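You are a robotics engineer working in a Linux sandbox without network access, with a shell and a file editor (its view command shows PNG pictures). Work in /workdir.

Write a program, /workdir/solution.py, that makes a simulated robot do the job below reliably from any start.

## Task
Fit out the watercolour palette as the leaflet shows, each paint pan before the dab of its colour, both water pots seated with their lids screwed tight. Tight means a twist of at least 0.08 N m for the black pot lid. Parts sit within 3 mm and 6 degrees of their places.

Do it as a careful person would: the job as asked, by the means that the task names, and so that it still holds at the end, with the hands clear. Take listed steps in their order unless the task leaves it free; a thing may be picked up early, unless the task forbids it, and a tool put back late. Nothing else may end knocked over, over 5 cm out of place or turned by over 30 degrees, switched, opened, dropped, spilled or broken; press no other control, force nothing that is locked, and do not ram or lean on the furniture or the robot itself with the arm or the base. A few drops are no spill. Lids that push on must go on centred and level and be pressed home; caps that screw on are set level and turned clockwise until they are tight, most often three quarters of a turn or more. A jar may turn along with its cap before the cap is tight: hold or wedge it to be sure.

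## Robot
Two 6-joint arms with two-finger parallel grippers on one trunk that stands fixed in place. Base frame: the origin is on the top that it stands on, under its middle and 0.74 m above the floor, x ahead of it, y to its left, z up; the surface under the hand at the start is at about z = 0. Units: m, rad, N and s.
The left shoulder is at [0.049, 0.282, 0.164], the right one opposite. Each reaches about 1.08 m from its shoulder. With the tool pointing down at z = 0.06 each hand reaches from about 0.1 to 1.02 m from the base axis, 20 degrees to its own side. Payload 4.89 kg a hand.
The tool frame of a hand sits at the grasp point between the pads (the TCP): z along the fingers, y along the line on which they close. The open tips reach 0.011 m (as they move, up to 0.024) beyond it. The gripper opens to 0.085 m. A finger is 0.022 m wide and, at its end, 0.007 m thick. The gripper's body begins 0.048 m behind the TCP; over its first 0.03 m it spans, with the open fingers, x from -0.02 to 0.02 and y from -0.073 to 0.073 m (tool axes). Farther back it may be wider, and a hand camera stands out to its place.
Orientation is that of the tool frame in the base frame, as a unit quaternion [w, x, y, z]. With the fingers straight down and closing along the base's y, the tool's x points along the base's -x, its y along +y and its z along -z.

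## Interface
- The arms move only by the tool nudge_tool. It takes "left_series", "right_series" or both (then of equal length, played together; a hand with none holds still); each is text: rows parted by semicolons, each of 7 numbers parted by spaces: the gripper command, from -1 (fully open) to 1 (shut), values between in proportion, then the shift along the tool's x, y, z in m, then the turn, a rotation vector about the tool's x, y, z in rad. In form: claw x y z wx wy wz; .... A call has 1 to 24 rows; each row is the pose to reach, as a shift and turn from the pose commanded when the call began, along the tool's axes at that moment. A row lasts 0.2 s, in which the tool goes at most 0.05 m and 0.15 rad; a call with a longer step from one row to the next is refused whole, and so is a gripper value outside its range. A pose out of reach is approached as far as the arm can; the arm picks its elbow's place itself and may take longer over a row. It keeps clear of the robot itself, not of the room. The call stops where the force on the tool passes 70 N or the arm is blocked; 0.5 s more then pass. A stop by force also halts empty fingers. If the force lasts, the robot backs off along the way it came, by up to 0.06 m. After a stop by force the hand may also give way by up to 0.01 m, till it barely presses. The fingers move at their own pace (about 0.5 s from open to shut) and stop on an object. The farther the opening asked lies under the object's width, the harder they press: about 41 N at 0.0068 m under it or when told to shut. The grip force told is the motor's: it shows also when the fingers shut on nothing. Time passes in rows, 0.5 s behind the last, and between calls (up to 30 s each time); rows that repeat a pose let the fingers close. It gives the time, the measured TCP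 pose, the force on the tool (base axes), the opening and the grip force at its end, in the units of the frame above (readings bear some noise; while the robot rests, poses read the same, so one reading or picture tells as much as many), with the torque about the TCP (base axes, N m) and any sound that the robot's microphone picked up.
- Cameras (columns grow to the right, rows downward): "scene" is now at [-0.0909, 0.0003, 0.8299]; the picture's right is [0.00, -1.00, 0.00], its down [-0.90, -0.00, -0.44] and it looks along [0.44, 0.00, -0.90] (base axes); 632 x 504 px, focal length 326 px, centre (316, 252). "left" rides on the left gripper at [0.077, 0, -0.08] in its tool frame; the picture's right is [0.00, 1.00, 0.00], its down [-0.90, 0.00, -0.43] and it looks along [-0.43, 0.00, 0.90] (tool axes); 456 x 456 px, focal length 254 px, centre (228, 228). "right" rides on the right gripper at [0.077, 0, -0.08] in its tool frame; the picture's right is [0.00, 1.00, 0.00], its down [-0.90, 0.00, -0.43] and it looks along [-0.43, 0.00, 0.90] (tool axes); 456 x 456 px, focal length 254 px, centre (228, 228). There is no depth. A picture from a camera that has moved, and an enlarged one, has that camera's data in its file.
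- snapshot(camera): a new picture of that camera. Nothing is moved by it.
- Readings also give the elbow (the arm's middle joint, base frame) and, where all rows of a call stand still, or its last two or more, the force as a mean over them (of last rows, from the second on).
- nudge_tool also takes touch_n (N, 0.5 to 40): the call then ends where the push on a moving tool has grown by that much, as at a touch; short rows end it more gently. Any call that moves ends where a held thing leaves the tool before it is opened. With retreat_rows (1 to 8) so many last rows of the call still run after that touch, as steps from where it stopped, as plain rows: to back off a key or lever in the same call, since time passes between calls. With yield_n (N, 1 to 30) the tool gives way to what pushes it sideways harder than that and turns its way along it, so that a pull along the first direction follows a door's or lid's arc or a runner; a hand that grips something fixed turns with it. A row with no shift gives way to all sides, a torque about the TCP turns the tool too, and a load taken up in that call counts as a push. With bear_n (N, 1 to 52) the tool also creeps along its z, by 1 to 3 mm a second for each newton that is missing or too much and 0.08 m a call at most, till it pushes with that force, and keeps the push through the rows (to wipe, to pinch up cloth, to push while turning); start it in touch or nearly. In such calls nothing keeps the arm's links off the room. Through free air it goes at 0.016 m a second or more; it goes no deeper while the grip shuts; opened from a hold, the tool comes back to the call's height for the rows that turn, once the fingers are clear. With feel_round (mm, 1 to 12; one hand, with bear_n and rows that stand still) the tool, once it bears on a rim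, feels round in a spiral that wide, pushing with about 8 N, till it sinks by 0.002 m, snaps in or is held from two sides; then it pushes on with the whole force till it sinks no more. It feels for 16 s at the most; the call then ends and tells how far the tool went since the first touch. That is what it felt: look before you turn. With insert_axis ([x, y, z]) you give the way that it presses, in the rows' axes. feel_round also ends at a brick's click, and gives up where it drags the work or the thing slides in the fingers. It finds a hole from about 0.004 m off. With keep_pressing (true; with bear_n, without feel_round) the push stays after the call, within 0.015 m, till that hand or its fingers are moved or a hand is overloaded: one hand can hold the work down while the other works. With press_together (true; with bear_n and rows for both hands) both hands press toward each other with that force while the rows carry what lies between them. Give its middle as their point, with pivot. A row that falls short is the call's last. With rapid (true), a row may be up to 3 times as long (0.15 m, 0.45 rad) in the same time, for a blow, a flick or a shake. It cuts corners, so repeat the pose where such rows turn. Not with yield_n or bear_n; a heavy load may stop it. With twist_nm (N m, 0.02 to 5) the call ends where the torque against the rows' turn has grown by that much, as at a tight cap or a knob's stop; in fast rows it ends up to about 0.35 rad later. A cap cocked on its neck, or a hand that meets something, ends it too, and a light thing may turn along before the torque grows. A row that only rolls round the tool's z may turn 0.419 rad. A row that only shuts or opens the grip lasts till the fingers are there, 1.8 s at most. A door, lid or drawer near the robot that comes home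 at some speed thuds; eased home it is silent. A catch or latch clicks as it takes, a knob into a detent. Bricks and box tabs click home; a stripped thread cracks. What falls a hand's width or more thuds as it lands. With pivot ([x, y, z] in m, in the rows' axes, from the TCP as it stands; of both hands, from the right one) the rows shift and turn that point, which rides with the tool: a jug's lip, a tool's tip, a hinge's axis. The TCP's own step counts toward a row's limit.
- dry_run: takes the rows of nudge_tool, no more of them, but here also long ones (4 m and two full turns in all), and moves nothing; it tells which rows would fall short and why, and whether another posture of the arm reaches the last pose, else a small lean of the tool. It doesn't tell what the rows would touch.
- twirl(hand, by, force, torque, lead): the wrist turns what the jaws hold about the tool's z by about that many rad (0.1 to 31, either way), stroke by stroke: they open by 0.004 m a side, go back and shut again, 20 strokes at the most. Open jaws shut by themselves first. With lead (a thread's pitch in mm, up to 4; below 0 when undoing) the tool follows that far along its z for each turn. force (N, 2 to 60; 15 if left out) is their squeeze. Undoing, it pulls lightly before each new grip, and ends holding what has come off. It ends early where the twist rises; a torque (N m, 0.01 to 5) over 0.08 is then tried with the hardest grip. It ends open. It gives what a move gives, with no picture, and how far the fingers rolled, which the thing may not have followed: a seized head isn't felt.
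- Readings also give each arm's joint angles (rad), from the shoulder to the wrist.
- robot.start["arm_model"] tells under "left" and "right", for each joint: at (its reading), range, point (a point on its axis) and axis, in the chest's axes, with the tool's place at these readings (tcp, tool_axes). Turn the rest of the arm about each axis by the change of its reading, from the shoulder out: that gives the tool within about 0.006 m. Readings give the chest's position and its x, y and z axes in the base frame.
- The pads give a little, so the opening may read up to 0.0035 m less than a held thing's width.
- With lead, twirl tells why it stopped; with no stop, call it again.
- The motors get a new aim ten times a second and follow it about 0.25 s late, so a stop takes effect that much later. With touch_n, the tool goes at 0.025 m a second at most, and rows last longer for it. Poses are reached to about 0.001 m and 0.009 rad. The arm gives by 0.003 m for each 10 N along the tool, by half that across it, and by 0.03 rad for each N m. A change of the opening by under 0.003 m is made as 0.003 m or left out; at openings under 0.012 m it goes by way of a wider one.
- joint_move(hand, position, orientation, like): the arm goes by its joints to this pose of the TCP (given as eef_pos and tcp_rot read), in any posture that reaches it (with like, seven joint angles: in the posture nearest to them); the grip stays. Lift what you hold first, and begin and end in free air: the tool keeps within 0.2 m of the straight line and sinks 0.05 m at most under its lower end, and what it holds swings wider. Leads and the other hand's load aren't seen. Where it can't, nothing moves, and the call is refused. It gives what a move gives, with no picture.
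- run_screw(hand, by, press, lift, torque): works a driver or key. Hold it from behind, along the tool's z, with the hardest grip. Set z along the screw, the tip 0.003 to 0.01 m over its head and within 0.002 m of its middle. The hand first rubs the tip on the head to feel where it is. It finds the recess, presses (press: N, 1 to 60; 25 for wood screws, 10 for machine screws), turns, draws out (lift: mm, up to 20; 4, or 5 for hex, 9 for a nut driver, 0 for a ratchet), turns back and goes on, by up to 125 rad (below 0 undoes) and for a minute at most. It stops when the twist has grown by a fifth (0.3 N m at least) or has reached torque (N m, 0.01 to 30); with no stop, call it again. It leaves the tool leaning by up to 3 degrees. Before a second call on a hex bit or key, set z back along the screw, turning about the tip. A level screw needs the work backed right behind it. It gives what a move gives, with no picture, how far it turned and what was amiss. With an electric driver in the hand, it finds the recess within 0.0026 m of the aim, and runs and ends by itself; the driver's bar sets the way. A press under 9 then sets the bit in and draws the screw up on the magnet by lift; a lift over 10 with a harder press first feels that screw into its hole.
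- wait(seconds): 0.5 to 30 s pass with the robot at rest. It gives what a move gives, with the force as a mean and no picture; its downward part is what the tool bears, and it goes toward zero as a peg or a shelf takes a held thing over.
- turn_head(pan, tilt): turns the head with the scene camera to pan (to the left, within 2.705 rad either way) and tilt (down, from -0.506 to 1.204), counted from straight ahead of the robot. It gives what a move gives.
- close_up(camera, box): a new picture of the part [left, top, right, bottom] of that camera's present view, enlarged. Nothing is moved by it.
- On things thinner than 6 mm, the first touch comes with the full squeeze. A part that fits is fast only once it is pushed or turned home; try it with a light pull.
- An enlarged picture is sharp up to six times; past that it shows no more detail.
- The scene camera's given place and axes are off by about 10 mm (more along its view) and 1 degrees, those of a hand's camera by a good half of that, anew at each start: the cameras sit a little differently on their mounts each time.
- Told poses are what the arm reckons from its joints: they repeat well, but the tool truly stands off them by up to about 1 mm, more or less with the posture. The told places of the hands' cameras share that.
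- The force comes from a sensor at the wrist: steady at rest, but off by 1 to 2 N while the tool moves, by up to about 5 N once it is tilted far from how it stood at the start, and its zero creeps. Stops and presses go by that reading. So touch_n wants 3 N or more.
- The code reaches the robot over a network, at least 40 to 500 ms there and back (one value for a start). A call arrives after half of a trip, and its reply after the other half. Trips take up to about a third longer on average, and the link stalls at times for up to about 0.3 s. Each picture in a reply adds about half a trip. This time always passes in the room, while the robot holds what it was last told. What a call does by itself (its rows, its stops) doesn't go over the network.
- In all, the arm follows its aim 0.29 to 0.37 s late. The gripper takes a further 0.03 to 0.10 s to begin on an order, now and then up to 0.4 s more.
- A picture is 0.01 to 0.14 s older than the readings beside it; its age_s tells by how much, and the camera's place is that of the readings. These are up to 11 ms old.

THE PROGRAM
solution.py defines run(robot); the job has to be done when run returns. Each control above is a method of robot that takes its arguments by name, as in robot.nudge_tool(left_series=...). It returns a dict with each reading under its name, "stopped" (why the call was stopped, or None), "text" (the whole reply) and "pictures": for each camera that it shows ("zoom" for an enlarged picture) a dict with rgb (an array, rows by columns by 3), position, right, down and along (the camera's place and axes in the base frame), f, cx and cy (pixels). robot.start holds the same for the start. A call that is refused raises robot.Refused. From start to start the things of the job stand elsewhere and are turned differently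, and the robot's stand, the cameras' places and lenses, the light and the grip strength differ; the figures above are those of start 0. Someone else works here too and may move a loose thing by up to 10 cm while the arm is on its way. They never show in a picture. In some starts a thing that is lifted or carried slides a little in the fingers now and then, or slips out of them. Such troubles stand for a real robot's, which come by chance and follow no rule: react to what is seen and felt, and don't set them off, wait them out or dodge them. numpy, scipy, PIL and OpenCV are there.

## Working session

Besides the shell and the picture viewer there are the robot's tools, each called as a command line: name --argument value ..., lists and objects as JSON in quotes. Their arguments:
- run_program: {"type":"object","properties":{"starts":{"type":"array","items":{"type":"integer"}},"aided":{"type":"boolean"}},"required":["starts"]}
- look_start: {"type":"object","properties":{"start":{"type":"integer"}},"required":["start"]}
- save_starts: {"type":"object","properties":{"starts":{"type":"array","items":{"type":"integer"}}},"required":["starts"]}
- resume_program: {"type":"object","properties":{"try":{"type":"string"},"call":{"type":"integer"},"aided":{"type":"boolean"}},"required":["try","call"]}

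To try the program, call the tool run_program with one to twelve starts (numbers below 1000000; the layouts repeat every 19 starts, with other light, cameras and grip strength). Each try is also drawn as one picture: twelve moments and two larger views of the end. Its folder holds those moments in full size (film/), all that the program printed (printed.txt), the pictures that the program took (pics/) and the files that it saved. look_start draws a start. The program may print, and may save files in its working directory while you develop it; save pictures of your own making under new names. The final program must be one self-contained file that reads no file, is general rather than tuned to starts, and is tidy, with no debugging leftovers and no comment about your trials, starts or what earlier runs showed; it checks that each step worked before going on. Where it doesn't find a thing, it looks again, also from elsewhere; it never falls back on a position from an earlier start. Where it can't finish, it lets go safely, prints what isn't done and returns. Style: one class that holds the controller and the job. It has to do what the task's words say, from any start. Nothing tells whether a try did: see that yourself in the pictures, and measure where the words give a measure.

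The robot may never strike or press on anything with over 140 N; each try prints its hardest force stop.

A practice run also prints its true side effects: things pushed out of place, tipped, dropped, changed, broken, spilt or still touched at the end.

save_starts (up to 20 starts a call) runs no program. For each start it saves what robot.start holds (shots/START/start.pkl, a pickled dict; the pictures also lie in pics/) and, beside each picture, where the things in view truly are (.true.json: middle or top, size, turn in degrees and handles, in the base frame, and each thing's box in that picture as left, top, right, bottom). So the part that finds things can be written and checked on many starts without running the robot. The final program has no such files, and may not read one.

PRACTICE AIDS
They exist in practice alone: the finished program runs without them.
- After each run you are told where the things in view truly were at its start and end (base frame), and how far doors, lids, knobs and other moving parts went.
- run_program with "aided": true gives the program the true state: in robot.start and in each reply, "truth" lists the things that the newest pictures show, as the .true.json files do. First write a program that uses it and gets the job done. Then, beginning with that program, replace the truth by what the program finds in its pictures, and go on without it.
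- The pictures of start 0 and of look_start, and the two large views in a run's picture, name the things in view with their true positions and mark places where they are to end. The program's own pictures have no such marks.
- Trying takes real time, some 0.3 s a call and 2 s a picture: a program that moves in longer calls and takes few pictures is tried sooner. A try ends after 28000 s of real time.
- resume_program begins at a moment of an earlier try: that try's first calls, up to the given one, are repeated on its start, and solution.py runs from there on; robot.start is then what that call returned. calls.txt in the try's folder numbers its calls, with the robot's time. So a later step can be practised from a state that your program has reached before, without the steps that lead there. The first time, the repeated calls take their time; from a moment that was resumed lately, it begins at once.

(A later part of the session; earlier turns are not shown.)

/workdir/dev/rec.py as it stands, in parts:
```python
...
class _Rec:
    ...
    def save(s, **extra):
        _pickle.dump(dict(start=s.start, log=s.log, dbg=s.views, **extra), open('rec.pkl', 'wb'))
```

run_program --starts '[1010,1011,1012,1013,1014,1015,1016,1017,1018,1019,1020,1021]'

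```text
start 1010: the program ran to its end; ended at 1069 s after 746 calls; force stops 0; side effects: none; picture: runs/034_start1010/film.png
truly, at the start (base frame, m): studio palette middle [0.358, 0.022, 0.018], turned -179.0 degrees; yellow paint pan middle [0.449, 0.433, 0.014], turned -19.0 degrees; orange paint pan middle [0.327, 0.222, 0.017], turned 39.0 degrees; red paint pan middle [0.192, 0.223, 0.012], turned 5.0 degrees; pink paint pan middle [0.321, 0.366, 0.017], turned 146.0 degrees; purple paint pan middle [0.407, 0.363, 0.017], turned 93.0 degrees; blue paint pan middle [0.344, 0.438, 0.011], turned -84.0 degrees; teal paint pan middle [0.517, 0.306, 0.011], turned -9.0 degrees; beige paint pan middle [0.331, 0.281, 0.017], turned 48.0 degrees; brown paint pan middle [0.357, 0.168, 0.017], turned -128.0 degrees; grey paint pan middle [0.472, 0.367, 0.017], turned -90.0 degrees; black paint pan middle [0.251, 0.269, 0.017], turned 83.0 degrees; square water pot middle [0.428, -0.236, 0.028], turned -80.0 degrees; white mixing dish middle [0.488, -0.421, 0.015], turned -100.0 degrees; square water pot middle [0.367, -0.313, 0.028], turned 75.0 degrees; white mixing dish middle [0.356, -0.459, 0.016], turned 68.0 degrees
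truly, at the end (base frame, m): studio palette middle [0.355, 0.024, 0.018], turned 180.0 degrees; yellow paint pan middle [0.483, -0.049, 0.023], turned 0.0 degrees; orange paint pan middle [0.45, -0.048, 0.023], turned 0.0 degrees; red paint pan middle [0.417, -0.048, 0.023], turned 0.0 degrees; pink paint pan middle [0.384, -0.048, 0.023], turned 180.0 degrees; purple paint pan middle [0.351, -0.048, 0.023], turned 0.0 degrees; blue paint pan middle [0.318, -0.048, 0.023], turned -180.0 degrees; teal paint pan middle [0.483, 0.011, 0.023], turned 0.0 degrees; green paint pan middle [0.451, 0.011, 0.023], turned 0.0 degrees; beige paint pan middle [0.418, 0.012, 0.023], turned 0.0 degrees; brown paint pan middle [0.384, 0.012, 0.023], turned 180.0 degrees; grey paint pan middle [0.351, 0.013, 0.023], turned 180.0 degrees; black paint pan middle [0.319, 0.012, 0.023], turned 0.0 degrees; square water pot middle [0.243, -0.049, 0.03], turned -1.0 degrees; white mixing dish middle [0.312, 0.096, 0.024], turned -41.0 degrees; square water pot middle [0.243, 0.021, 0.03], turned 179.0 degrees
The palette is fitted out.

start 1011: the program ran to its end; ended at 893 s after 684 calls; force stops 0; side effects: none; picture: runs/034_start1011/film.png
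truly, at the start (base frame, m): studio palette middle [0.326, -0.018, 0.018], turned -89.0 degrees; yellow paint pan middle [0.311, 0.194, 0.017], turned -81.0 degrees; orange paint pan middle [0.48, 0.382, 0.017], turned 134.0 degrees; red paint pan middle [0.214, 0.175, 0.017], turned 32.0 degrees; pink paint pan middle [0.379, 0.318, 0.017], turned -105.0 degrees; purple paint pan middle [0.298, 0.423, 0.017], turned -94.0 degrees; blue paint pan middle [0.449, 0.284, 0.017], turned 91.0 degrees; teal paint pan middle [0.315, 0.317, 0.017], turned 168.0 degrees; green paint pan middle [0.433, 0.166, 0.017], turned 81.0 degrees; beige paint pan middle [0.381, 0.268, 0.017], turned 106.0 degrees; brown paint pan middle [0.426, 0.356, 0.017], turned -18.0 degrees; grey paint pan middle [0.194, 0.377, 0.013], turned -142.0 degrees; black paint pan middle [0.37, 0.168, 0.017], turned -70.0 degrees; square water pot middle [0.294, -0.226, 0.028], turned -132.0 degrees; white mixing dish middle [0.505, -0.42, 0.018], turned 147.0 degrees; square water pot middle [0.488, -0.314, 0.028], turned -76.0 degrees
truly, at the end (base frame, m): studio palette middle [0.326, -0.018, 0.018], turned -89.0 degrees; yellow paint pan middle [0.395, 0.111, 0.023], turned -89.0 degrees; orange paint pan middle [0.396, 0.078, 0.023], turned 91.0 degrees; red paint pan middle [0.397, 0.046, 0.023], turned -89.0 degrees; pink paint pan middle [0.398, 0.012, 0.023], turned 91.0 degrees; purple paint pan middle [0.398, -0.02, 0.023], turned 91.0 degrees; blue paint pan middle [0.399, -0.053, 0.023], turned 91.0 degrees; teal paint pan middle [0.335, 0.11, 0.023], turned 91.0 degrees; green paint pan middle [0.336, 0.077, 0.023], turned 91.0 degrees; beige paint pan middle [0.337, 0.044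, 0.023], turned 91.0 degrees; brown paint pan middle [0.338, 0.011, 0.023], turned -89.0 degrees; grey paint pan middle [0.338, -0.022, 0.023], turned 91.0 degrees; black paint pan middle [0.339, -0.055, 0.023], turned -89.0 degrees; square water pot middle [0.402, -0.128, 0.03], turned -180.0 degrees; white mixing dish middle [0.257, -0.129, 0.024], turned -150.0 degrees; square water pot middle [0.332, -0.13, 0.03], turned -90.0 degrees
The palette is fitted out.

start 1012: the program ran to its end; ended at 982 s after 695 calls; force stops 0; side effects: none; picture: runs/034_start1012/film.png
truly, at the start (base frame, m): studio palette middle [0.29, -0.022, 0.018], turned -86.0 degrees; yellow paint pan middle [0.479, 0.174, 0.017], turned 128.0 degrees; orange paint pan middle [0.484, 0.269, 0.017], turned 168.0 degrees; red paint pan middle [0.38, 0.402, 0.017], turned 88.0 degrees; pink paint pan middle [0.463, 0.42, 0.017], turned 167.0 degrees; purple paint pan middle [0.347, 0.254, 0.017], turned 88.0 degrees; blue paint pan middle [0.194, 0.432, 0.012], turned 171.0 degrees; teal paint pan middle [0.289, 0.267, 0.017], turned 161.0 degrees; green paint pan middle [0.42, 0.148, 0.008], turned 89.0 degrees; beige paint pan middle [0.363, 0.342, 0.017], turned -36.0 degrees; brown paint pan middle [0.317, 0.17, 0.017], turned -132.0 degrees; grey paint pan middle [0.526, 0.403, 0.011], turned 162.0 degrees; black paint pan middle [0.428, 0.361, 0.017], turned -95.0 degrees; square water pot middle [0.451, -0.338, 0.028], turned 80.0 degrees; white mixing dish middle [0.465, -0.439, 0.017], turned -45.0 degrees; square water pot middle [0.325, -0.335, 0.028], turned -75.0 degrees
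truly, at the end (base frame, m): studio palette middle [0.289, -0.022, 0.018], turned -86.0 degrees; yellow paint pan middle [0.352, 0.111, 0.023], turned 94.0 degrees; orange paint pan middle [0.354, 0.077, 0.023], turned 94.0 degrees; red paint pan middle [0.357, 0.044, 0.023], turned -86.0 degrees; pink paint pan middle [0.359, 0.012, 0.023], turned 94.0 degrees; purple paint pan middle [0.361, -0.021, 0.023], turned 95.0 degrees; blue paint pan middle [0.363, -0.054, 0.023], turned 94.0 degrees; teal paint pan middle [0.292, 0.107, 0.023], turned 94.0 degrees; green paint pan middle [0.294, 0.074, 0.023], turned 94.0 degrees; beige paint pan middle [0.297, 0.041, 0.023], turned -86.0 degrees; brown paint pan middle [0.298, 0.008, 0.023], turned 94.0 degrees; grey paint pan middle [0.301, -0.025, 0.023], turned 94.0 degrees; black paint pan middle [0.303, -0.058, 0.023], turned 94.0 degrees; square water pot middle [0.3, -0.133, 0.03], turned 93.0 degrees; white mixing dish middle [0.224, -0.136, 0.024], turned 10.0 degrees; square water pot middle [0.37, -0.129, 0.03], turned -87.0 degrees
The palette is fitted out.

start 1013: the program ran to its end; ended at 1006 s after 658 calls; force stops 0; side effects: none; picture: runs/034_start1013/film.png
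truly, at the start (base frame, m): studio palette middle [0.301, 0.028, 0.018], turned -91.0 degrees; yellow paint pan middle [0.456, 0.388, 0.017], turned -107.0 degrees; orange paint pan middle [0.307, 0.216, 0.017], turned -154.0 degrees; red paint pan middle [0.41, 0.464, 0.017], turned 40.0 degrees; pink paint pan middle [0.233, 0.315, 0.017], turned 171.0 degrees; purple paint pan middle [0.412, 0.274, 0.017], turned 100.0 degrees; blue paint pan middle [0.319, 0.293, 0.017], turned -47.0 degrees; teal paint pan middle [0.442, 0.338, 0.017], turned -82.0 degrees; green paint pan middle [0.259, 0.416, 0.017], turned 126.0 degrees; brown paint pan middle [0.364, 0.47, 0.017], turned 16.0 degrees; grey paint pan middle [0.444, 0.227, 0.017], turned -32.0 degrees; black paint pan middle [0.513, 0.359, 0.013], turned 35.0 degrees; square water pot middle [0.306, -0.193, 0.028], turned 13.0 degrees; white mixing dish middle [0.422, -0.372, 0.018], turned 23.0 degrees; square water pot middle [0.455, -0.274, 0.028], turned 30.0 degrees; white mixing dish middle [0.33, -0.386, 0.018], turned -140.0 degrees
truly, at the end (base frame, m): studio palette middle [0.301, 0.029, 0.018], turned -90.0 degrees; yellow paint pan middle [0.374, 0.156, 0.023], turned 90.0 degrees; orange paint pan middle [0.373, 0.124, 0.023], turned 89.0 degrees; red paint pan middle [0.373, 0.09, 0.023], turned -91.0 degrees; pink paint pan middle [0.373, 0.058, 0.023], turned 90.0 degrees; purple paint pan middle [0.372, 0.024, 0.023], turned 90.0 degrees; blue paint pan middle [0.372, -0.009, 0.023], turned -90.0 degrees; teal paint pan middle [0.313, 0.157, 0.023], turned 90.0 degrees; green paint pan middle [0.313, 0.124, 0.023], turned 90.0 degrees; beige paint pan middle [0.313, 0.091, 0.023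], turned 90.0 degrees; brown paint pan middle [0.313, 0.058, 0.023], turned -90.0 degrees; grey paint pan middle [0.312, 0.025, 0.023], turned -90.0 degrees; black paint pan middle [0.312, -0.008, 0.023], turned -90.0 degrees; square water pot middle [0.374, -0.083, 0.03], turned -1.0 degrees; white mixing dish middle [0.228, -0.081, 0.024], turned 82.0 degrees; square water pot middle [0.304, -0.083, 0.03], turned -1.0 degrees
The palette is fitted out.

start 1014: the program ran to its end; ended at 923 s after 693 calls; force stops 0; side effects: none; picture: runs/034_start1014/film.png
truly, at the start (base frame, m): studio palette middle [0.306, -0.025, 0.018], turned -13.0 degrees; yellow paint pan middle [0.334, 0.377, 0.017], turned -79.0 degrees; orange paint pan middle [0.476, 0.24, 0.017], turned 122.0 degrees; red paint pan middle [0.476, 0.34, 0.017], turned 70.0 degrees; pink paint pan middle [0.482, 0.154, 0.011], turned -91.0 degrees; purple paint pan middle [0.345, 0.316, 0.017], turned -70.0 degrees; blue paint pan middle [0.315, 0.229, 0.017], turned -67.0 degrees; teal paint pan middle [0.449, 0.431, 0.014], turned 16.0 degrees; green paint pan middle [0.405, 0.345, 0.017], turned -88.0 degrees; beige paint pan middle [0.194, 0.306, 0.014], turned -52.0 degrees; brown paint pan middle [0.397, 0.424, 0.017], turned 77.0 degrees; grey paint pan middle [0.281, 0.419, 0.017], turned 106.0 degrees; black paint pan middle [0.4, 0.201, 0.017], turned -119.0 degrees; square water pot middle [0.399, -0.35, 0.028], turned 15.0 degrees; white mixing dish middle [0.481, -0.417, 0.018], turned -40.0 degrees; square water pot middle [0.46, -0.329, 0.028], turned 74.0 degrees
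truly, at the end (base frame, m): studio palette middle [0.303, -0.024, 0.018], turned -12.0 degrees; yellow paint pan middle [0.193, 0.073, 0.023], turned 168.0 degrees; orange paint pan middle [0.225, 0.066, 0.023], turned 168.0 degrees; red paint pan middle [0.258, 0.06, 0.023], turned -12.0 degrees; pink paint pan middle [0.29, 0.052, 0.023], turned -12.0 degrees; purple paint pan middle [0.322, 0.046, 0.023], turned -12.0 degrees; blue paint pan middle [0.354, 0.039, 0.023], turned -12.0 degrees; teal paint pan middle [0.181, 0.015, 0.023], turned -12.0 degrees; green paint pan middle [0.213, 0.008, 0.023], turned 168.0 degrees; beige paint pan middle [0.245, 0.001, 0.023], turned -12.0 degrees; brown paint pan middle [0.277, -0.006, 0.023], turned -12.0 degrees; grey paint pan middle [0.31, -0.013, 0.023], turned 168.0 degrees; black paint pan middle [0.342, -0.02, 0.023], turned 168.0 degrees; square water pot middle [0.414, -0.043, 0.03], turned -12.0 degrees; white mixing dish middle [0.331, -0.103, 0.024], turned 7.0 degrees; square water pot middle [0.428, 0.026, 0.03], turned 167.0 degrees
The palette is fitted out.

start 1015: the program ran to its end; ended at 1138 s after 777 calls; force stops 0; side effects: none; picture: runs/034_start1015/film.png
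truly, at the start (base frame, m): studio palette middle [0.328, -0.011, 0.018], turned 176.0 degrees; yellow paint pan middle [0.322, 0.368, 0.017], turned -8.0 degrees; orange paint pan middle [0.417, 0.203, 0.017], turned 89.0 degrees; red paint pan middle [0.507, 0.311, 0.013], turned -32.0 degrees; pink paint pan middle [0.4, 0.425, 0.017], turned 141.0 degrees; purple paint pan middle [0.321, 0.422, 0.017], turned 101.0 degrees; blue paint pan middle [0.258, 0.41, 0.017], turned 110.0 degrees; teal paint pan middle [0.52, 0.269, 0.011], turned -32.0 degrees; green paint pan middle [0.19, 0.229, 0.014], turned 43.0 degrees; beige paint pan middle [0.295, 0.201, 0.017], turned 55.0 degrees; brown paint pan middle [0.207, 0.352, 0.017], turned 91.0 degrees; grey paint pan middle [0.392, 0.333, 0.017], turned -123.0 degrees; black paint pan middle [0.272, 0.254, 0.017], turned 93.0 degrees; square water pot middle [0.243, -0.193, 0.028], turned -100.0 degrees; white mixing dish middle [0.39, -0.185, 0.018], turned -180.0 degrees; square water pot middle [0.204, -0.399, 0.028], turned -77.0 degrees
truly, at the end (base frame, m): studio palette middle [0.328, -0.011, 0.018], turned 176.0 degrees; yellow paint pan middle [0.451, -0.091, 0.023], turned -3.0 degrees; orange paint pan middle [0.418, -0.089, 0.023], turned 176.0 degrees; red paint pan middle [0.385, -0.087, 0.023], turned -4.0 degrees; pink paint pan middle [0.353, -0.084, 0.023], turned 176.0 degrees; purple paint pan middle [0.319, -0.083, 0.023], turned -4.0 degrees; blue paint pan middle [0.286, -0.08, 0.023], turned 176.0 degrees; teal paint pan middle [0.456, -0.031, 0.023], turned -4.0 degrees; green paint pan middle [0.423, -0.029, 0.023], turned 176.0 degrees; beige paint pan middle [0.389, -0.027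, 0.023], turned -4.0 degrees; brown paint pan middle [0.356, -0.025, 0.023], turned -4.0 degrees; grey paint pan middle [0.323, -0.023, 0.023], turned 176.0 degrees; black paint pan middle [0.291, -0.021, 0.023], turned 176.0 degrees; square water pot middle [0.212, -0.077, 0.03], turned -95.0 degrees; white mixing dish middle [0.29, 0.064, 0.024], turned -155.0 degrees; square water pot middle [0.216, -0.008, 0.03], turned 175.0 degrees
The palette is fitted out.

start 1016: the program ran to its end; ended at 938 s after 691 calls; force stops 0; side effects: none; picture: runs/034_start1016/film.png
truly, at the start (base frame, m): studio palette middle [0.32, -0.029, 0.018], turned 167.0 degrees; yellow paint pan middle [0.265, 0.275, 0.017], turned -174.0 degrees; orange paint pan middle [0.389, 0.306, 0.017], turned -13.0 degrees; red paint pan middle [0.436, 0.359, 0.017], turned 173.0 degrees; pink paint pan middle [0.232, 0.198, 0.017], turned 139.0 degrees; purple paint pan middle [0.223, 0.383, 0.017], turned 78.0 degrees; blue paint pan middle [0.194, 0.325, 0.014], turned 128.0 degrees; teal paint pan middle [0.366, 0.172, 0.017], turned -47.0 degrees; green paint pan middle [0.396, 0.431, 0.014], turned 164.0 degrees; beige paint pan middle [0.324, 0.303, 0.017], turned -106.0 degrees; brown paint pan middle [0.281, 0.41, 0.017], turned -159.0 degrees; grey paint pan middle [0.451, 0.148, 0.008], turned -87.0 degrees; black paint pan middle [0.295, 0.368, 0.017], turned 88.0 degrees; square water pot middle [0.427, -0.381, 0.028], turned 111.0 degrees; white mixing dish middle [0.317, -0.255, 0.018], turned -102.0 degrees; square water pot middle [0.206, -0.214, 0.028], turned 8.0 degrees
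truly, at the end (base frame, m): studio palette middle [0.32, -0.029, 0.018], turned 167.0 degrees; yellow paint pan middle [0.429, -0.128, 0.023], turned 167.0 degrees; orange paint pan middle [0.397, -0.12, 0.023], turned -13.0 degrees; red paint pan middle [0.365, -0.113, 0.023], turned 167.0 degrees; pink paint pan middle [0.332, -0.106, 0.023], turned 168.0 degrees; purple paint pan middle [0.301, -0.098, 0.023], turned -13.0 degrees; blue paint pan middle [0.268, -0.092, 0.023], turned 167.0 degrees; teal paint pan middle [0.442, -0.069, 0.023], turned -13.0 degrees; green paint pan middle [0.41, -0.062, 0.023], turned 167.0 degrees; beige paint pan middle [0.378, -0.055, 0.023], turned 167.0 degrees; brown paint pan middle [0.345, -0.048, 0.023], turned -13.0 degrees; grey paint pan middle [0.313, -0.04, 0.023], turned -13.0 degrees; black paint pan middle [0.282, -0.033, 0.023], turned -13.0 degrees; square water pot middle [0.21, -0.008, 0.03], turned 166.0 degrees; white mixing dish middle [0.293, 0.051, 0.024], turned -51.0 degrees; white mixing dish middle [0.229, 0.065, 0.024], turned -15.0 degrees
The palette is fitted out.

start 1017: the program ran to its end; ended at 1318 s after 711 calls; force stops 0; side effects: none; picture: runs/034_start1017/film.png
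truly, at the start (base frame, m): studio palette middle [0.318, 0.085, 0.018], turned -90.0 degrees; red paint pan middle [0.369, 0.45, 0.017], turned -128.0 degrees; pink paint pan middle [0.272, 0.283, 0.017], turned -115.0 degrees; blue paint pan middle [0.318, 0.336, 0.017], turned 75.0 degrees; teal paint pan middle [0.413, 0.432, 0.017], turned -175.0 degrees; green paint pan middle [0.354, 0.284, 0.017], turned -141.0 degrees; beige paint pan middle [0.433, 0.387, 0.017], turned 4.0 degrees; brown paint pan middle [0.421, 0.533, 0.017], turned 44.0 degrees; grey paint pan middle [0.407, 0.321, 0.017], turned 126.0 degrees; black paint pan middle [0.503, 0.384, 0.013], turned -28.0 degrees; square water pot middle [0.438, -0.187, 0.028], turned -149.0 degrees; white mixing dish middle [0.453, -0.36, 0.017], turned 4.0 degrees; square water pot middle [0.394, -0.252, 0.028], turned -149.0 degrees; white mixing dish middle [0.333, -0.31, 0.018], turned -88.0 degrees; red watercolour brush middle [0.2, -0.225, 0.023], turned -88.0 degrees; blue watercolour brush middle [0.25, -0.238, 0.023], turned -88.0 degrees
truly, at the end (base frame, m): studio palette middle [0.318, 0.085, 0.018], turned -90.0 degrees; yellow paint pan middle [0.389, 0.214, 0.023], turned 90.0 degrees; orange paint pan middle [0.389, 0.181, 0.023], turned -89.0 degrees; red paint pan middle [0.389, 0.148, 0.023], turned 91.0 degrees; pink paint pan middle [0.39, 0.115, 0.023], turned 91.0 degrees; purple paint pan middle [0.39, 0.082, 0.023], turned -89.0 degrees; blue paint pan middle [0.39, 0.049, 0.023], turned -90.0 degrees; teal paint pan middle [0.329, 0.214, 0.023], turned 90.0 degrees; green paint pan middle [0.329, 0.18, 0.023], turned 90.0 degrees; beige paint pan middle [0.33,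 0.148, 0.023], turned -90.0 degrees; brown paint pan middle [0.33, 0.115, 0.023], turned -90.0 degrees; grey paint pan middle [0.33, 0.081, 0.023], turned 91.0 degrees; black paint pan middle [0.33, 0.049, 0.023], turned -90.0 degrees; square water pot middle [0.393, -0.026, 0.03], turned 180.0 degrees; white mixing dish middle [0.246, -0.025, 0.024], turned -176.0 degrees; square water pot middle [0.322, -0.026, 0.03], turned 179.0 degrees
The palette is fitted out.

start 1018: the program ran to its end; ended at 908 s after 695 calls; force stops 0; side effects: none; picture: runs/034_start1018/film.png
truly, at the start (base frame, m): studio palette middle [0.256, -0.023, 0.018], turned -87.0 degrees; yellow paint pan middle [0.455, 0.409, 0.017], turned 35.0 degrees; orange paint pan middle [0.432, 0.161, 0.015], turned 36.0 degrees; red paint pan middle [0.451, 0.243, 0.017], turned 168.0 degrees; pink paint pan middle [0.292, 0.216, 0.017], turned 59.0 degrees; purple paint pan middle [0.231, 0.325, 0.017], turned 110.0 degrees; teal paint pan middle [0.515, 0.309, 0.013], turned -126.0 degrees; green paint pan middle [0.383, 0.437, 0.013], turned -138.0 degrees; beige paint pan middle [0.401, 0.341, 0.017], turned 86.0 degrees; brown paint pan middle [0.316, 0.167, 0.017], turned 88.0 degrees; grey paint pan middle [0.35, 0.359, 0.017], turned 149.0 degrees; black paint pan middle [0.281, 0.36, 0.017], turned -41.0 degrees; square water pot middle [0.477, -0.228, 0.028], turned 87.0 degrees; white mixing dish middle [0.505, -0.392, 0.018], turned 35.0 degrees; square water pot middle [0.447, -0.303, 0.028], turned 64.0 degrees; white mixing dish middle [0.36, -0.443, 0.018], turned 33.0 degrees
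truly, at the end (base frame, m): studio palette middle [0.256, -0.024, 0.018], turned -87.0 degrees; yellow paint pan middle [0.322, 0.108, 0.023], turned -87.0 degrees; orange paint pan middle [0.323, 0.075, 0.023], turned -88.0 degrees; red paint pan middle [0.324, 0.042, 0.023], turned 93.0 degrees; pink paint pan middle [0.326, 0.009, 0.023], turned -87.0 degrees; purple paint pan middle [0.328, -0.024, 0.023], turned 93.0 degrees; blue paint pan middle [0.329, -0.057, 0.023], turned -87.0 degrees; teal paint pan middle [0.261, 0.105, 0.023], turned 93.0 degrees; green paint pan middle [0.263, 0.072, 0.023], turned 93.0 degrees; beige paint pan middle [0.265, 0.039, 0.023], turned -87.0 degrees; brown paint pan middle [0.267, 0.006, 0.023], turned 93.0 degrees; grey paint pan middle [0.268, -0.027, 0.023], turned 93.0 degrees; black paint pan middle [0.269, -0.06, 0.023], turned -87.0 degrees; square water pot middle [0.335, -0.132, 0.03], turned 92.0 degrees; white mixing dish middle [0.189, -0.137, 0.024], turned 103.0 degrees; square water pot middle [0.265, -0.136, 0.03], turned 92.0 degrees
The palette is fitted out.

start 1019: the program ran to its end; ended at 1068 s after 827 calls; force stops 0; side effects: none; picture: runs/034_start1019/film.png
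truly, at the start (base frame, m): studio palette middle [0.318, -0.015, 0.018], turned -90.0 degrees; yellow paint pan middle [0.387, 0.297, 0.017], turned 73.0 degrees; orange paint pan middle [0.467, 0.166, 0.017], turned -31.0 degrees; red paint pan middle [0.207, 0.259, 0.017], turned -83.0 degrees; pink paint pan middle [0.237, 0.165, 0.015], turned -159.0 degrees; purple paint pan middle [0.418, 0.432, 0.014], turned -34.0 degrees; blue paint pan middle [0.272, 0.439, 0.013], turned 158.0 degrees; teal paint pan middle [0.312, 0.307, 0.017], turned -151.0 degrees; green paint pan middle [0.283, 0.257, 0.017], turned 84.0 degrees; beige paint pan middle [0.453, 0.327, 0.017], turned -7.0 degrees; brown paint pan middle [0.36, 0.18, 0.017], turned -44.0 degrees; grey paint pan middle [0.311, 0.39, 0.017], turned 3.0 degrees; square water pot middle [0.442, -0.35, 0.028], turned -47.0 degrees; white mixing dish middle [0.474, -0.431, 0.018], turned 12.0 degrees; square water pot middle [0.189, -0.204, 0.024], turned 103.0 degrees; white mixing dish middle [0.34, -0.445, 0.018], turned -91.0 degrees
truly, at the end (base frame, m): studio palette middle [0.314, -0.015, 0.018], turned -90.0 degrees; yellow paint pan middle [0.386, 0.113, 0.023], turned -90.0 degrees; orange paint pan middle [0.386, 0.08, 0.023], turned -90.0 degrees; red paint pan middle [0.386, 0.047, 0.023], turned -90.0 degrees; pink paint pan middle [0.386, 0.014, 0.023], turned -90.0 degrees; purple paint pan middle [0.387, -0.019, 0.023], turned -90.0 degrees; blue paint pan middle [0.386, -0.052, 0.023], turned 90.0 degrees; teal paint pan middle [0.326, 0.113, 0.023], turned 91.0 degrees; green paint pan middle [0.326, 0.08, 0.023], turned -90.0 degrees; beige paint pan middle [0.326, 0.047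, 0.023], turned -90.0 degrees; brown paint pan middle [0.326, 0.014, 0.023], turned -89.0 degrees; grey paint pan middle [0.326, -0.019, 0.023], turned -90.0 degrees; black paint pan middle [0.326, -0.052, 0.023], turned 90.0 degrees; square water pot middle [0.319, -0.127, 0.03], turned -1.0 degrees; white mixing dish middle [0.243, -0.126, 0.024], turned 76.0 degrees; square water pot middle [0.389, -0.127, 0.03], turned 89.0 degrees
The palette is fitted out.

start 1020: the program ran to its end; ended at 950 s after 700 calls; force stops 0; side effects: none; picture: runs/034_start1020/film.png
truly, at the start (base frame, m): studio palette middle [0.379, -0.02, 0.018], turned 88.0 degrees; yellow paint pan middle [0.369, 0.262, 0.017], turned 168.0 degrees; orange paint pan middle [0.487, 0.178, 0.017], turned 121.0 degrees; red paint pan middle [0.398, 0.435, 0.008], turned -97.0 degrees; pink paint pan middle [0.502, 0.291, 0.017], turned -43.0 degrees; purple paint pan middle [0.373, 0.348, 0.017], turned 134.0 degrees; blue paint pan middle [0.318, 0.212, 0.017], turned 123.0 degrees; green paint pan middle [0.224, 0.384, 0.017], turned -84.0 degrees; beige paint pan middle [0.454, 0.244, 0.017], turned 109.0 degrees; brown paint pan middle [0.499, 0.401, 0.017], turned 139.0 degrees; grey paint pan middle [0.447, 0.305, 0.017], turned 131.0 degrees; black paint pan middle [0.379, 0.205, 0.017], turned 74.0 degrees; square water pot middle [0.465, -0.265, 0.028], turned 61.0 degrees; white mixing dish middle [0.441, -0.461, 0.018], turned -77.0 degrees; square water pot middle [0.312, -0.4, 0.028], turned -179.0 degrees; white mixing dish middle [0.348, -0.464, 0.018], turned 22.0 degrees
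truly, at the end (base frame, m): studio palette middle [0.378, -0.021, 0.018], turned 87.0 degrees; yellow paint pan middle [0.3, -0.145, 0.023], turned 87.0 degrees; orange paint pan middle [0.301, -0.112, 0.023], turned 87.0 degrees; red paint pan middle [0.303, -0.079, 0.023], turned 87.0 degrees; pink paint pan middle [0.304, -0.046, 0.023], turned -93.0 degrees; purple paint pan middle [0.306, -0.013, 0.023], turned 87.0 degrees; blue paint pan middle [0.307, 0.02, 0.023], turned 87.0 degrees; teal paint pan middle [0.359, -0.148, 0.023], turned 87.0 degrees; green paint pan middle [0.361, -0.115, 0.023], turned 87.0 degrees; beige paint pan middle [0.363, -0.082, 0.023], turned 88.0 degrees; brown paint pan middle [0.364, -0.049, 0.023], turned 87.0 degrees; grey paint pan middle [0.365, -0.016, 0.023], turned 87.0 degrees; black paint pan middle [0.368, 0.017, 0.023], turned -93.0 degrees; square water pot middle [0.309, 0.095, 0.03], turned 176.0 degrees; white mixing dish middle [0.452, 0.02, 0.024], turned 5.0 degrees; square water pot middle [0.379, 0.091, 0.03], turned -94.0 degrees
The palette is fitted out.

start 1021: the program ran to its end; ended at 1016 s after 786 calls; force stops 0; side effects: none; picture: runs/034_start1021/film.png
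truly, at the start (base frame, m): studio palette middle [0.305, -0.051, 0.018], turned -180.0 degrees; yellow paint pan middle [0.342, 0.442, 0.011], turned 86.0 degrees; orange paint pan middle [0.457, 0.151, 0.011], turned -97.0 degrees; red paint pan middle [0.283, 0.282, 0.017], turned -17.0 degrees; pink paint pan middle [0.408, 0.357, 0.017], turned -163.0 degrees; purple paint pan middle [0.452, 0.373, 0.017], turned -153.0 degrees; teal paint pan middle [0.224, 0.357, 0.017], turned 103.0 degrees; green paint pan middle [0.319, 0.363, 0.017], turned 124.0 degrees; beige paint pan middle [0.375, 0.203, 0.017], turned 27.0 degrees; brown paint pan middle [0.418, 0.228, 0.017], turned 174.0 degrees; grey paint pan middle [0.469, 0.31, 0.017], turned 133.0 degrees; black paint pan middle [0.179, 0.199, 0.011], turned 164.0 degrees; square water pot middle [0.486, -0.244, 0.028], turned 13.0 degrees; white mixing dish middle [0.474, -0.447, 0.018], turned -115.0 degrees; square water pot middle [0.265, -0.451, 0.028], turned 81.0 degrees; white mixing dish middle [0.362, -0.438, 0.018], turned -15.0 degrees
truly, at the end (base frame, m): studio palette middle [0.306, -0.052, 0.018], turned 180.0 degrees; yellow paint pan middle [0.434, -0.124, 0.023], turned 0.0 degrees; orange paint pan middle [0.401, -0.124, 0.023], turned 0.0 degrees; red paint pan middle [0.368, -0.124, 0.023], turned 0.0 degrees; pink paint pan middle [0.335, -0.124, 0.023], turned 180.0 degrees; purple paint pan middle [0.302, -0.124, 0.023], turned 179.0 degrees; blue paint pan middle [0.269, -0.123, 0.023], turned 180.0 degrees; teal paint pan middle [0.434, -0.064, 0.023], turned 180.0 degrees; green paint pan middle [0.401, -0.064, 0.023], turned 180.0 degrees; beige paint pan middle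 [0.368, -0.064, 0.023], turned 0.0 degrees; brown paint pan middle [0.335, -0.064, 0.023], turned -180.0 degrees; grey paint pan middle [0.302, -0.064, 0.023], turned 180.0 degrees; black paint pan middle [0.269, -0.064, 0.023], turned 180.0 degrees; square water pot middle [0.194, -0.125, 0.03], turned -1.0 degrees; white mixing dish middle [0.196, 0.02, 0.024], turned -29.0 degrees; square water pot middle [0.194, -0.055, 0.03], turned 179.0 degrees
The palette is fitted out.
```

```bash
cd /workdir; export OMP_NUM_THREADS=1 OPENBLAS_NUM_THREADS=1; cp solution.py keep/sol_b.py; mkdir -p keep/src_b; cp src/* keep/src_b/; timeout 570 python dev/chk2.py runs/034_*; ls runs/034_start1019; head -c 1500 runs/034_start1019/calls.txt
```

```text
034_start1010 [0.89, 0.94, 0.97] pans 0.6/2 l0.0/1(z+0.0) l0.2/1(z+0.2) b0.6/0 b0.6/0 d1.2/0 d1.3/0 The palette is fitted out.
034_start1011 [0.96, 0.98, 0.98] pans 0.5/1 l0.5/1(z+0.4) l0.3/1(z+0.1) b0.7/0 b0.7/0 d1.5/1 d1.3/0 The palette is fitted out.
034_start1012 [0.97, 0.98, 0.97] pans 0.7/1 l0.2/1(z+0.2) l0.2/1(z-0.1) b1.1/0 b0.7/0 d1.5/1 d1.3/1 The palette is fitted out.
034_start1013 [0.95, 0.97, 0.97] pans 0.6/1 l0.2/1(z+0.2) l0.3/1(z-0.3) b0.7/0 b2.1/0 d1.5/0 d1.4/0 The palette is fitted out.
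034_start1014 [0.97, 0.98, 0.96] pans 0.6/1 l0.5/1(z+0.4) l0.7/1(z+0.6) b1.3/0 b1.0/0 d1.2/0 d1.2/0 The palette is fitted out.
034_start1015 [0.88, 0.96, 0.98] pans 0.6/1 l0.0/1(z+0.0) l0.3/1(z+0.3) b0.9/0 b0.8/0 d1.3/0 d1.3/0 The palette is fitted out.
034_start1016 [0.88, 0.96, 0.98] pans 0.6/1 l0.1/1(z-0.0) l0.2/1(z+0.2) b0.8/0 b0.6/0 d1.5/0 d1.3/0 The palette is fitted out.
034_start1017 [0.98, 0.89, 0.97] pans 0.6/1 l0.3/1(z+0.3) l0.8/1(z+0.7) b0.4/0 b0.4/0 d1.4/0 d1.2/0 The palette is fitted out.
034_start1018 [0.96, 0.98, 0.98] pans 0.7/1 l0.2/1(z+0.2) l0.5/2(z-0.5) b0.5/0 b0.5/0 d1.4/0 d1.4/0 The palette is fitted out.
034_start1019 [0.96, 0.98, 0.98] pans 0.6/1 l0.1/1(z+0.0) l0.1/2(z-0.1) b0.6/0 b0.5/0 d1.5/0 d1.4/0 The palette is fitted out.
034_start1020 [0.97, 0.89, 0.91] pans 0.6/1 l0.5/1(z+0.4) l0.6/0(z+0.5) b1.2/0 b1.4/0 d1.7/0 d1.6/1 The palette is fitted out.
034_start1021 [0.91, 0.95, 0.98] pans 0.5/1 l0.2/1(z-0.0) l0.3/1(z+0.3) b0.9/0 b1.0/0 d1.3/0 d1.2/0 The palette is fitted out.
calls.txt
film
film.png
pics
printed.txt
solution.py
1 3.3 s nudge_tool
2 5.2 s nudge_tool
3 6.4 s turn_head
4 6.5 s snapshot
5 6.7 s close_up
6 13.5 s dry_run
7 16.8 s nudge_tool
8 17.9 s wait
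9 18.0 s snapshot
10 19.0 s dry_run
11 21.1 s nudge_tool
12 22.2 s wait
13 22.3 s snapshot
14 23.4 s dry_run
15 25.5 s nudge_tool
16 26.6 s wait
17 26.7 s snapshot
18 27.6 s dry_run
19 29.7 s nudge_tool
20 30.8 s wait
21 30.9 s snapshot
22 31.9 s dry_run
23 35.4 s nudge_tool
24 35.5 s dry_run
25 38.4 s nudge_tool
26 39.5 s wait
27 39.6 s snapshot
28 40.5 s dry_run
29 42.6 s nudge_tool
30 43.7 s wait
31 43.8 s snapshot
32 44.8 s dry_run
33 46.9 s nudge_tool
34 48.0 s wait
35 48.1 s snapshot
36 49.0 s dry_run
37 51.1 s nudge_tool
38 52.2 s wait
39 52.3 s snapshot
40 56.5 s dry_run
41 60.0 s nudge_tool
42 61.1 s wait
43 61.2 s close_up
44 61.4 s close_up
45 61.6 s close_up
46 61.7 s close_up
47 62.0 s dry_run
48 64.1 s nudge_tool
49 65.2 s wait
50 65.3 s close_up
51 65.5 s close_up
52 65.7 s close_up
53 65.8 s close_up
54 66.0 s dry_run
55 68.0 s nudge_tool
56 69.1 s wait
57 69.2 s close_up
58 69.3 s close_up
59 69.5 s close_up
60 69.7 s close_up
61 79.1 s dry_run
62 81.2 s nudge_tool
63 81.4 s dry_run
64 83.7 s nudge_tool
65 84.8 s wait
66 84.9 s close_up
67 85.1 s close_up
68 85.3 s close_up
69 85.4 s close_up
70 85.7 s dry_run
71 87.8 s nudge_tool
72 88.9 s wait
73 89.0 s close_up
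74 89.2 s close_up
75 89.3 s close_up
76 89.5 s close_up
77 89.7 s dry_run
78 91.6 s nudge_tool
79 92.7 s wait
80 92.8 s close_up
81 93.0 s close_up
82 93.2 s 
```

View /tmp/v.png

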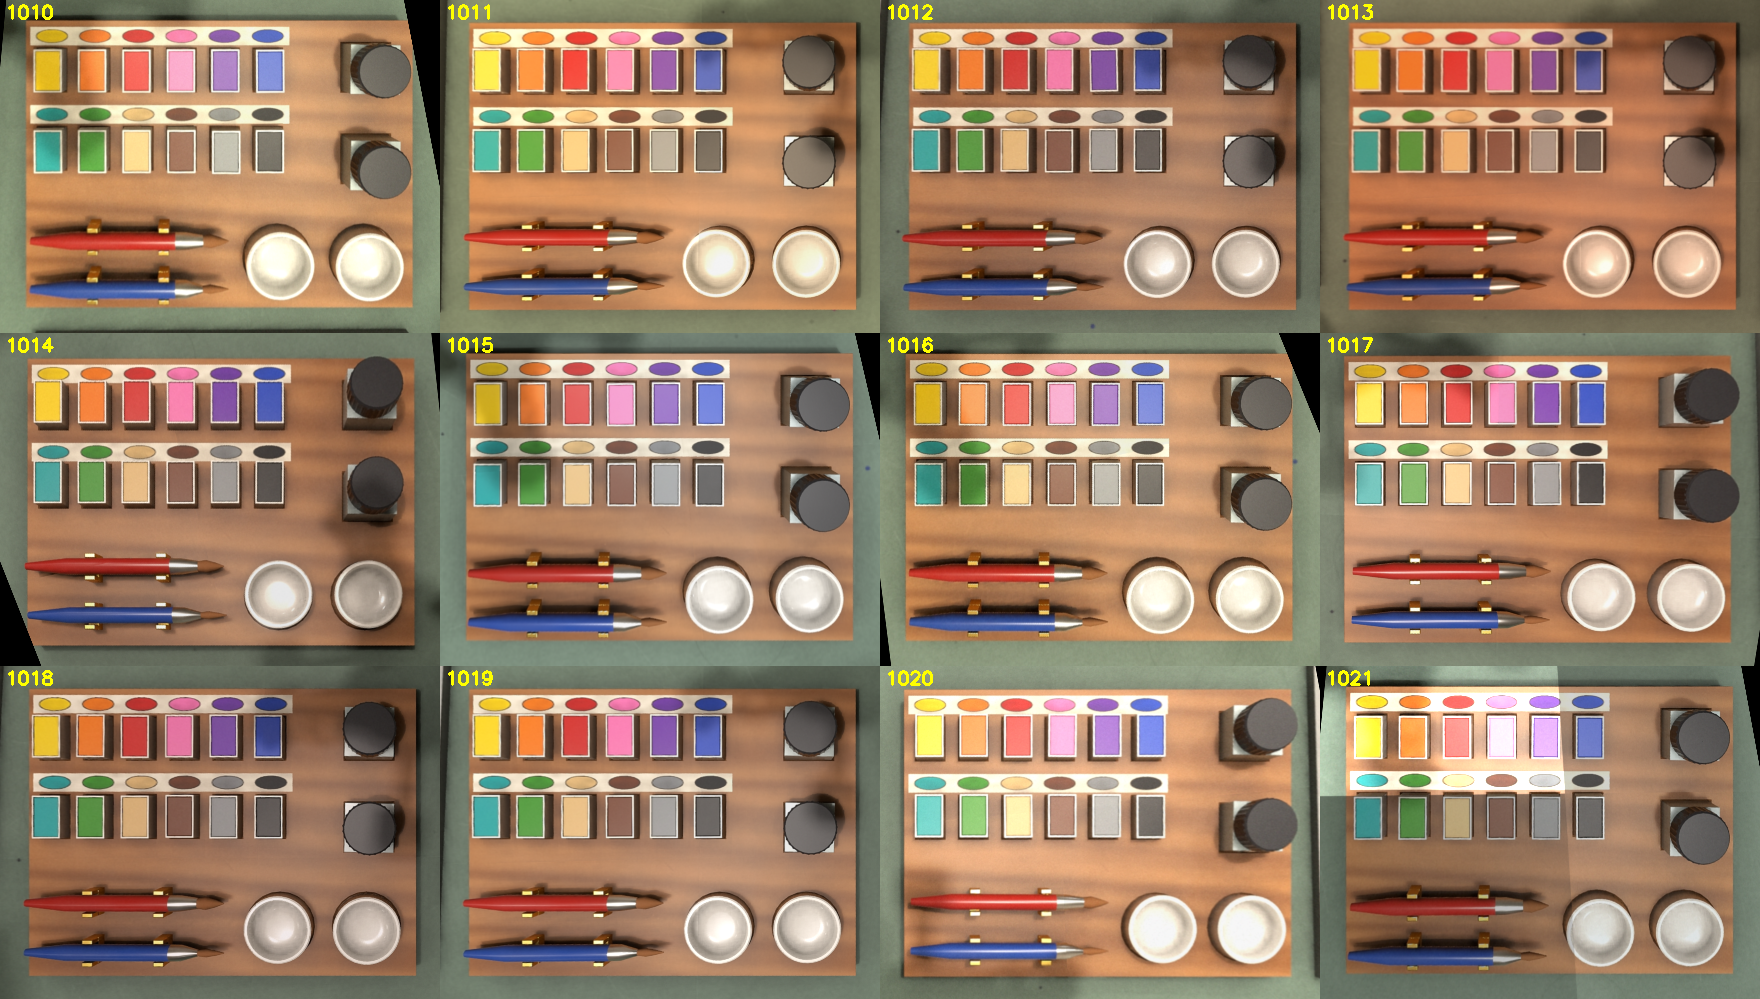

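```bash
cd /workdir; export OMP_NUM_THREADS=1 OPENBLAS_NUM_THREADS=1; cat > dev/extra.py <<'E'
import glob,sys,os
from PIL import Image, ImageDraw
rows=[]
for run in sorted(sys.argv[1:]):
    c=[l.split() for l in open(run+'/calls.txt')]; names=[x[3] for x in c]
    quads=[i for i in range(len(names)-3) if names[i:i+4]==['close_up']*4 and names[i-1]!='close_up']
    groups=[]
    for q in quads:
        if groups and q-groups[-1][-1]<12 and len(groups[-1])<3: groups[-1].append(q)
        else: groups.append([q])
    print(run[5:],len(names),'twirl',names.count('twirl'),'extra surveys at',[(g[0]+1,c[g[0]][1]) for g in groups[2:-1]])
E
python dev/extra.py runs/034_*; ls runs/034_start1019/pics | head -30; ls runs/034_start1019/pics | wc -l
```

```text
034_start1010 746 twirl 0 extra surveys at [(213, '292.6'), (501, '690.9')]
034_start1011 684 twirl 0 extra surveys at []
034_start1012 695 twirl 0 extra surveys at []
034_start1013 658 twirl 0 extra surveys at []
034_start1014 693 twirl 0 extra surveys at [(630, '866.6')]
034_start1015 777 twirl 0 extra surveys at [(94, '131.3')]
034_start1016 691 twirl 0 extra surveys at []
034_start1017 711 twirl 0 extra surveys at []
034_start1018 695 twirl 0 extra surveys at []
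034_start1019 827 twirl 0 extra surveys at [(164, '203.3'), (193, '232.9'), (429, '531.8')]
034_start1020 700 twirl 0 extra surveys at []
034_start1021 786 twirl 0 extra surveys at [(87, '110.0')]
000_left.json
000_left.png
000_right.json
000_right.png
000_scene.json
000_scene.png
005_scene.json
005_scene.png
006_zoom.json
006_zoom.png
011_left.json
011_left.png
016_left.json
016_left.png
021_left.json
021_left.png
026_left.json
026_left.png
033_right.json
033_right.png
038_right.json
038_right.png
042_right.json
042_right.png
047_right.json
047_right.png
052_zoom.json
052_zoom.png
053_zoom.json
053_zoom.png
404
```

```bash
cd /workdir; export OMP_NUM_THREADS=1 OPENBLAS_NUM_THREADS=1; cat > dev/extra2.py <<'E'
import glob,sys,os
import numpy as np, cv2
from PIL import Image
cases=[('1010',213),('1010',501),('1014',630),('1015',94),('1019',164),('1019',193),('1019',429),('1021',87)]
rows=[]
for s,call in cases:
    run=f'runs/034_start{s}'
    c=[l.split() for l in open(run+'/calls.txt')]; names=[x[3] for x in c]
    zooms=sorted(glob.glob(run+'/pics/*_zoom.png'),key=lambda f:int(os.path.basename(f).split('_')[0]))
    k=names[:call-1].count('close_up')
    print(s,call,len(zooms),names.count('close_up'),' '.join(n.replace('nudge_tool','N').replace('close_up','Z').replace('dry_run','d').replace('wait','w').replace('snapshot','S') for n in names[call-22:call+1]))
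    L=lambda f:np.array(Image.open(f).convert('RGB'))
    tile=np.vstack([np.hstack([L(zooms[k+2*j+i]) for i in (0,1)]) for j in (0,1)])
    ims=[L(zooms[k-2]),L(zooms[k-1]),tile]
    ims=[cv2.resize(im,(300,300),interpolation=cv2.INTER_AREA) for im in ims]
    cv2.putText(ims[0],f'{s} #{call}',(5,20),0,0.7,(255,255,0),2); rows.append(np.hstack(ims))
Image.fromarray(np.vstack([np.hstack(rows[i:i+2]) for i in range(0,8,2)])).save('/tmp/v.png')
E
python dev/extra2.py
```

```text
1010 213 131 131 w N N w N N w Z S d N w Z d N N N N d N w Z Z
1010 501 131 131 N N N d N w Z S N w N N w N N w Z S d N w Z Z
1014 630 113 113 N w Z S N w N N w N N w Z S d N w Z d N w Z Z
1015 94 125 125 w w Z Z Z Z d N w Z Z Z Z d N w w Z d N w Z Z
1019 164 148 148 S N w N N w N N w Z S d N w Z d N N d N w Z Z
1019 193 148 148 Z Z Z Z d N w Z Z Z Z d N w Z d N N d N w Z Z
1019 429 148 148 N w Z S N w N N w N N w Z S d N w Z d N w Z Z
1021 87 128 128 Z Z Z Z d N w Z Z Z Z d N w Z Z Z Z d N w Z Z
```

View /tmp/v.png

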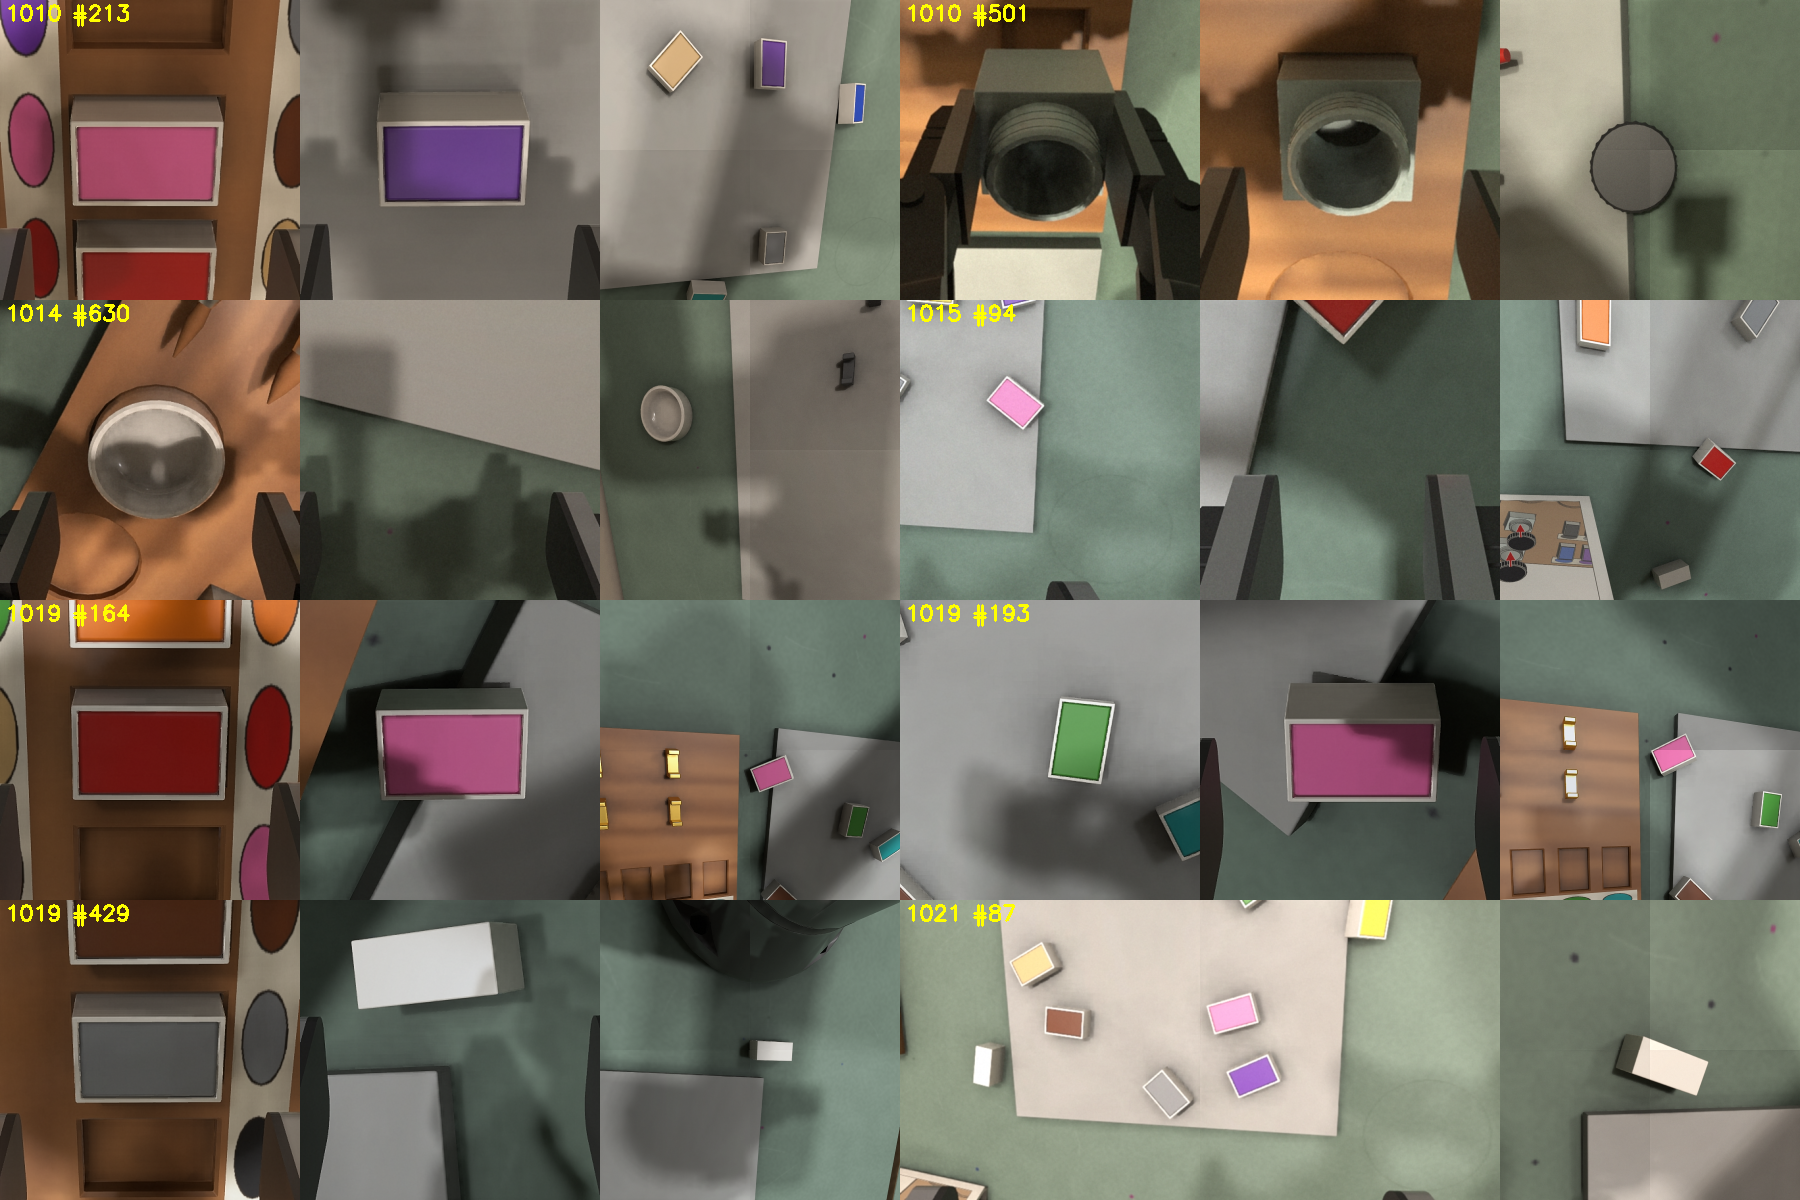

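```bash
cd /workdir; sed -n 153,166p runs/034_start1019/calls.txt; cat > solution.py <<'E'
def run(robot):
    print(robot.start["text"][:1500])
    r = robot.snapshot(camera="left")
    r = robot.close_up(camera="left", box=[130, 220, 330, 420])
E
```

```text
153 189.1 s snapshot
154 189.6 s dry_run
155 194.1 s nudge_tool
156 195.2 s wait
157 195.3 s close_up
158 195.6 s dry_run
159 198.5 s nudge_tool
160 200.0 s nudge_tool
161 200.1 s dry_run
162 202.0 s nudge_tool
163 203.1 s wait
164 203.3 s close_up
165 203.4 s close_up
166 203.6 s close_up
```

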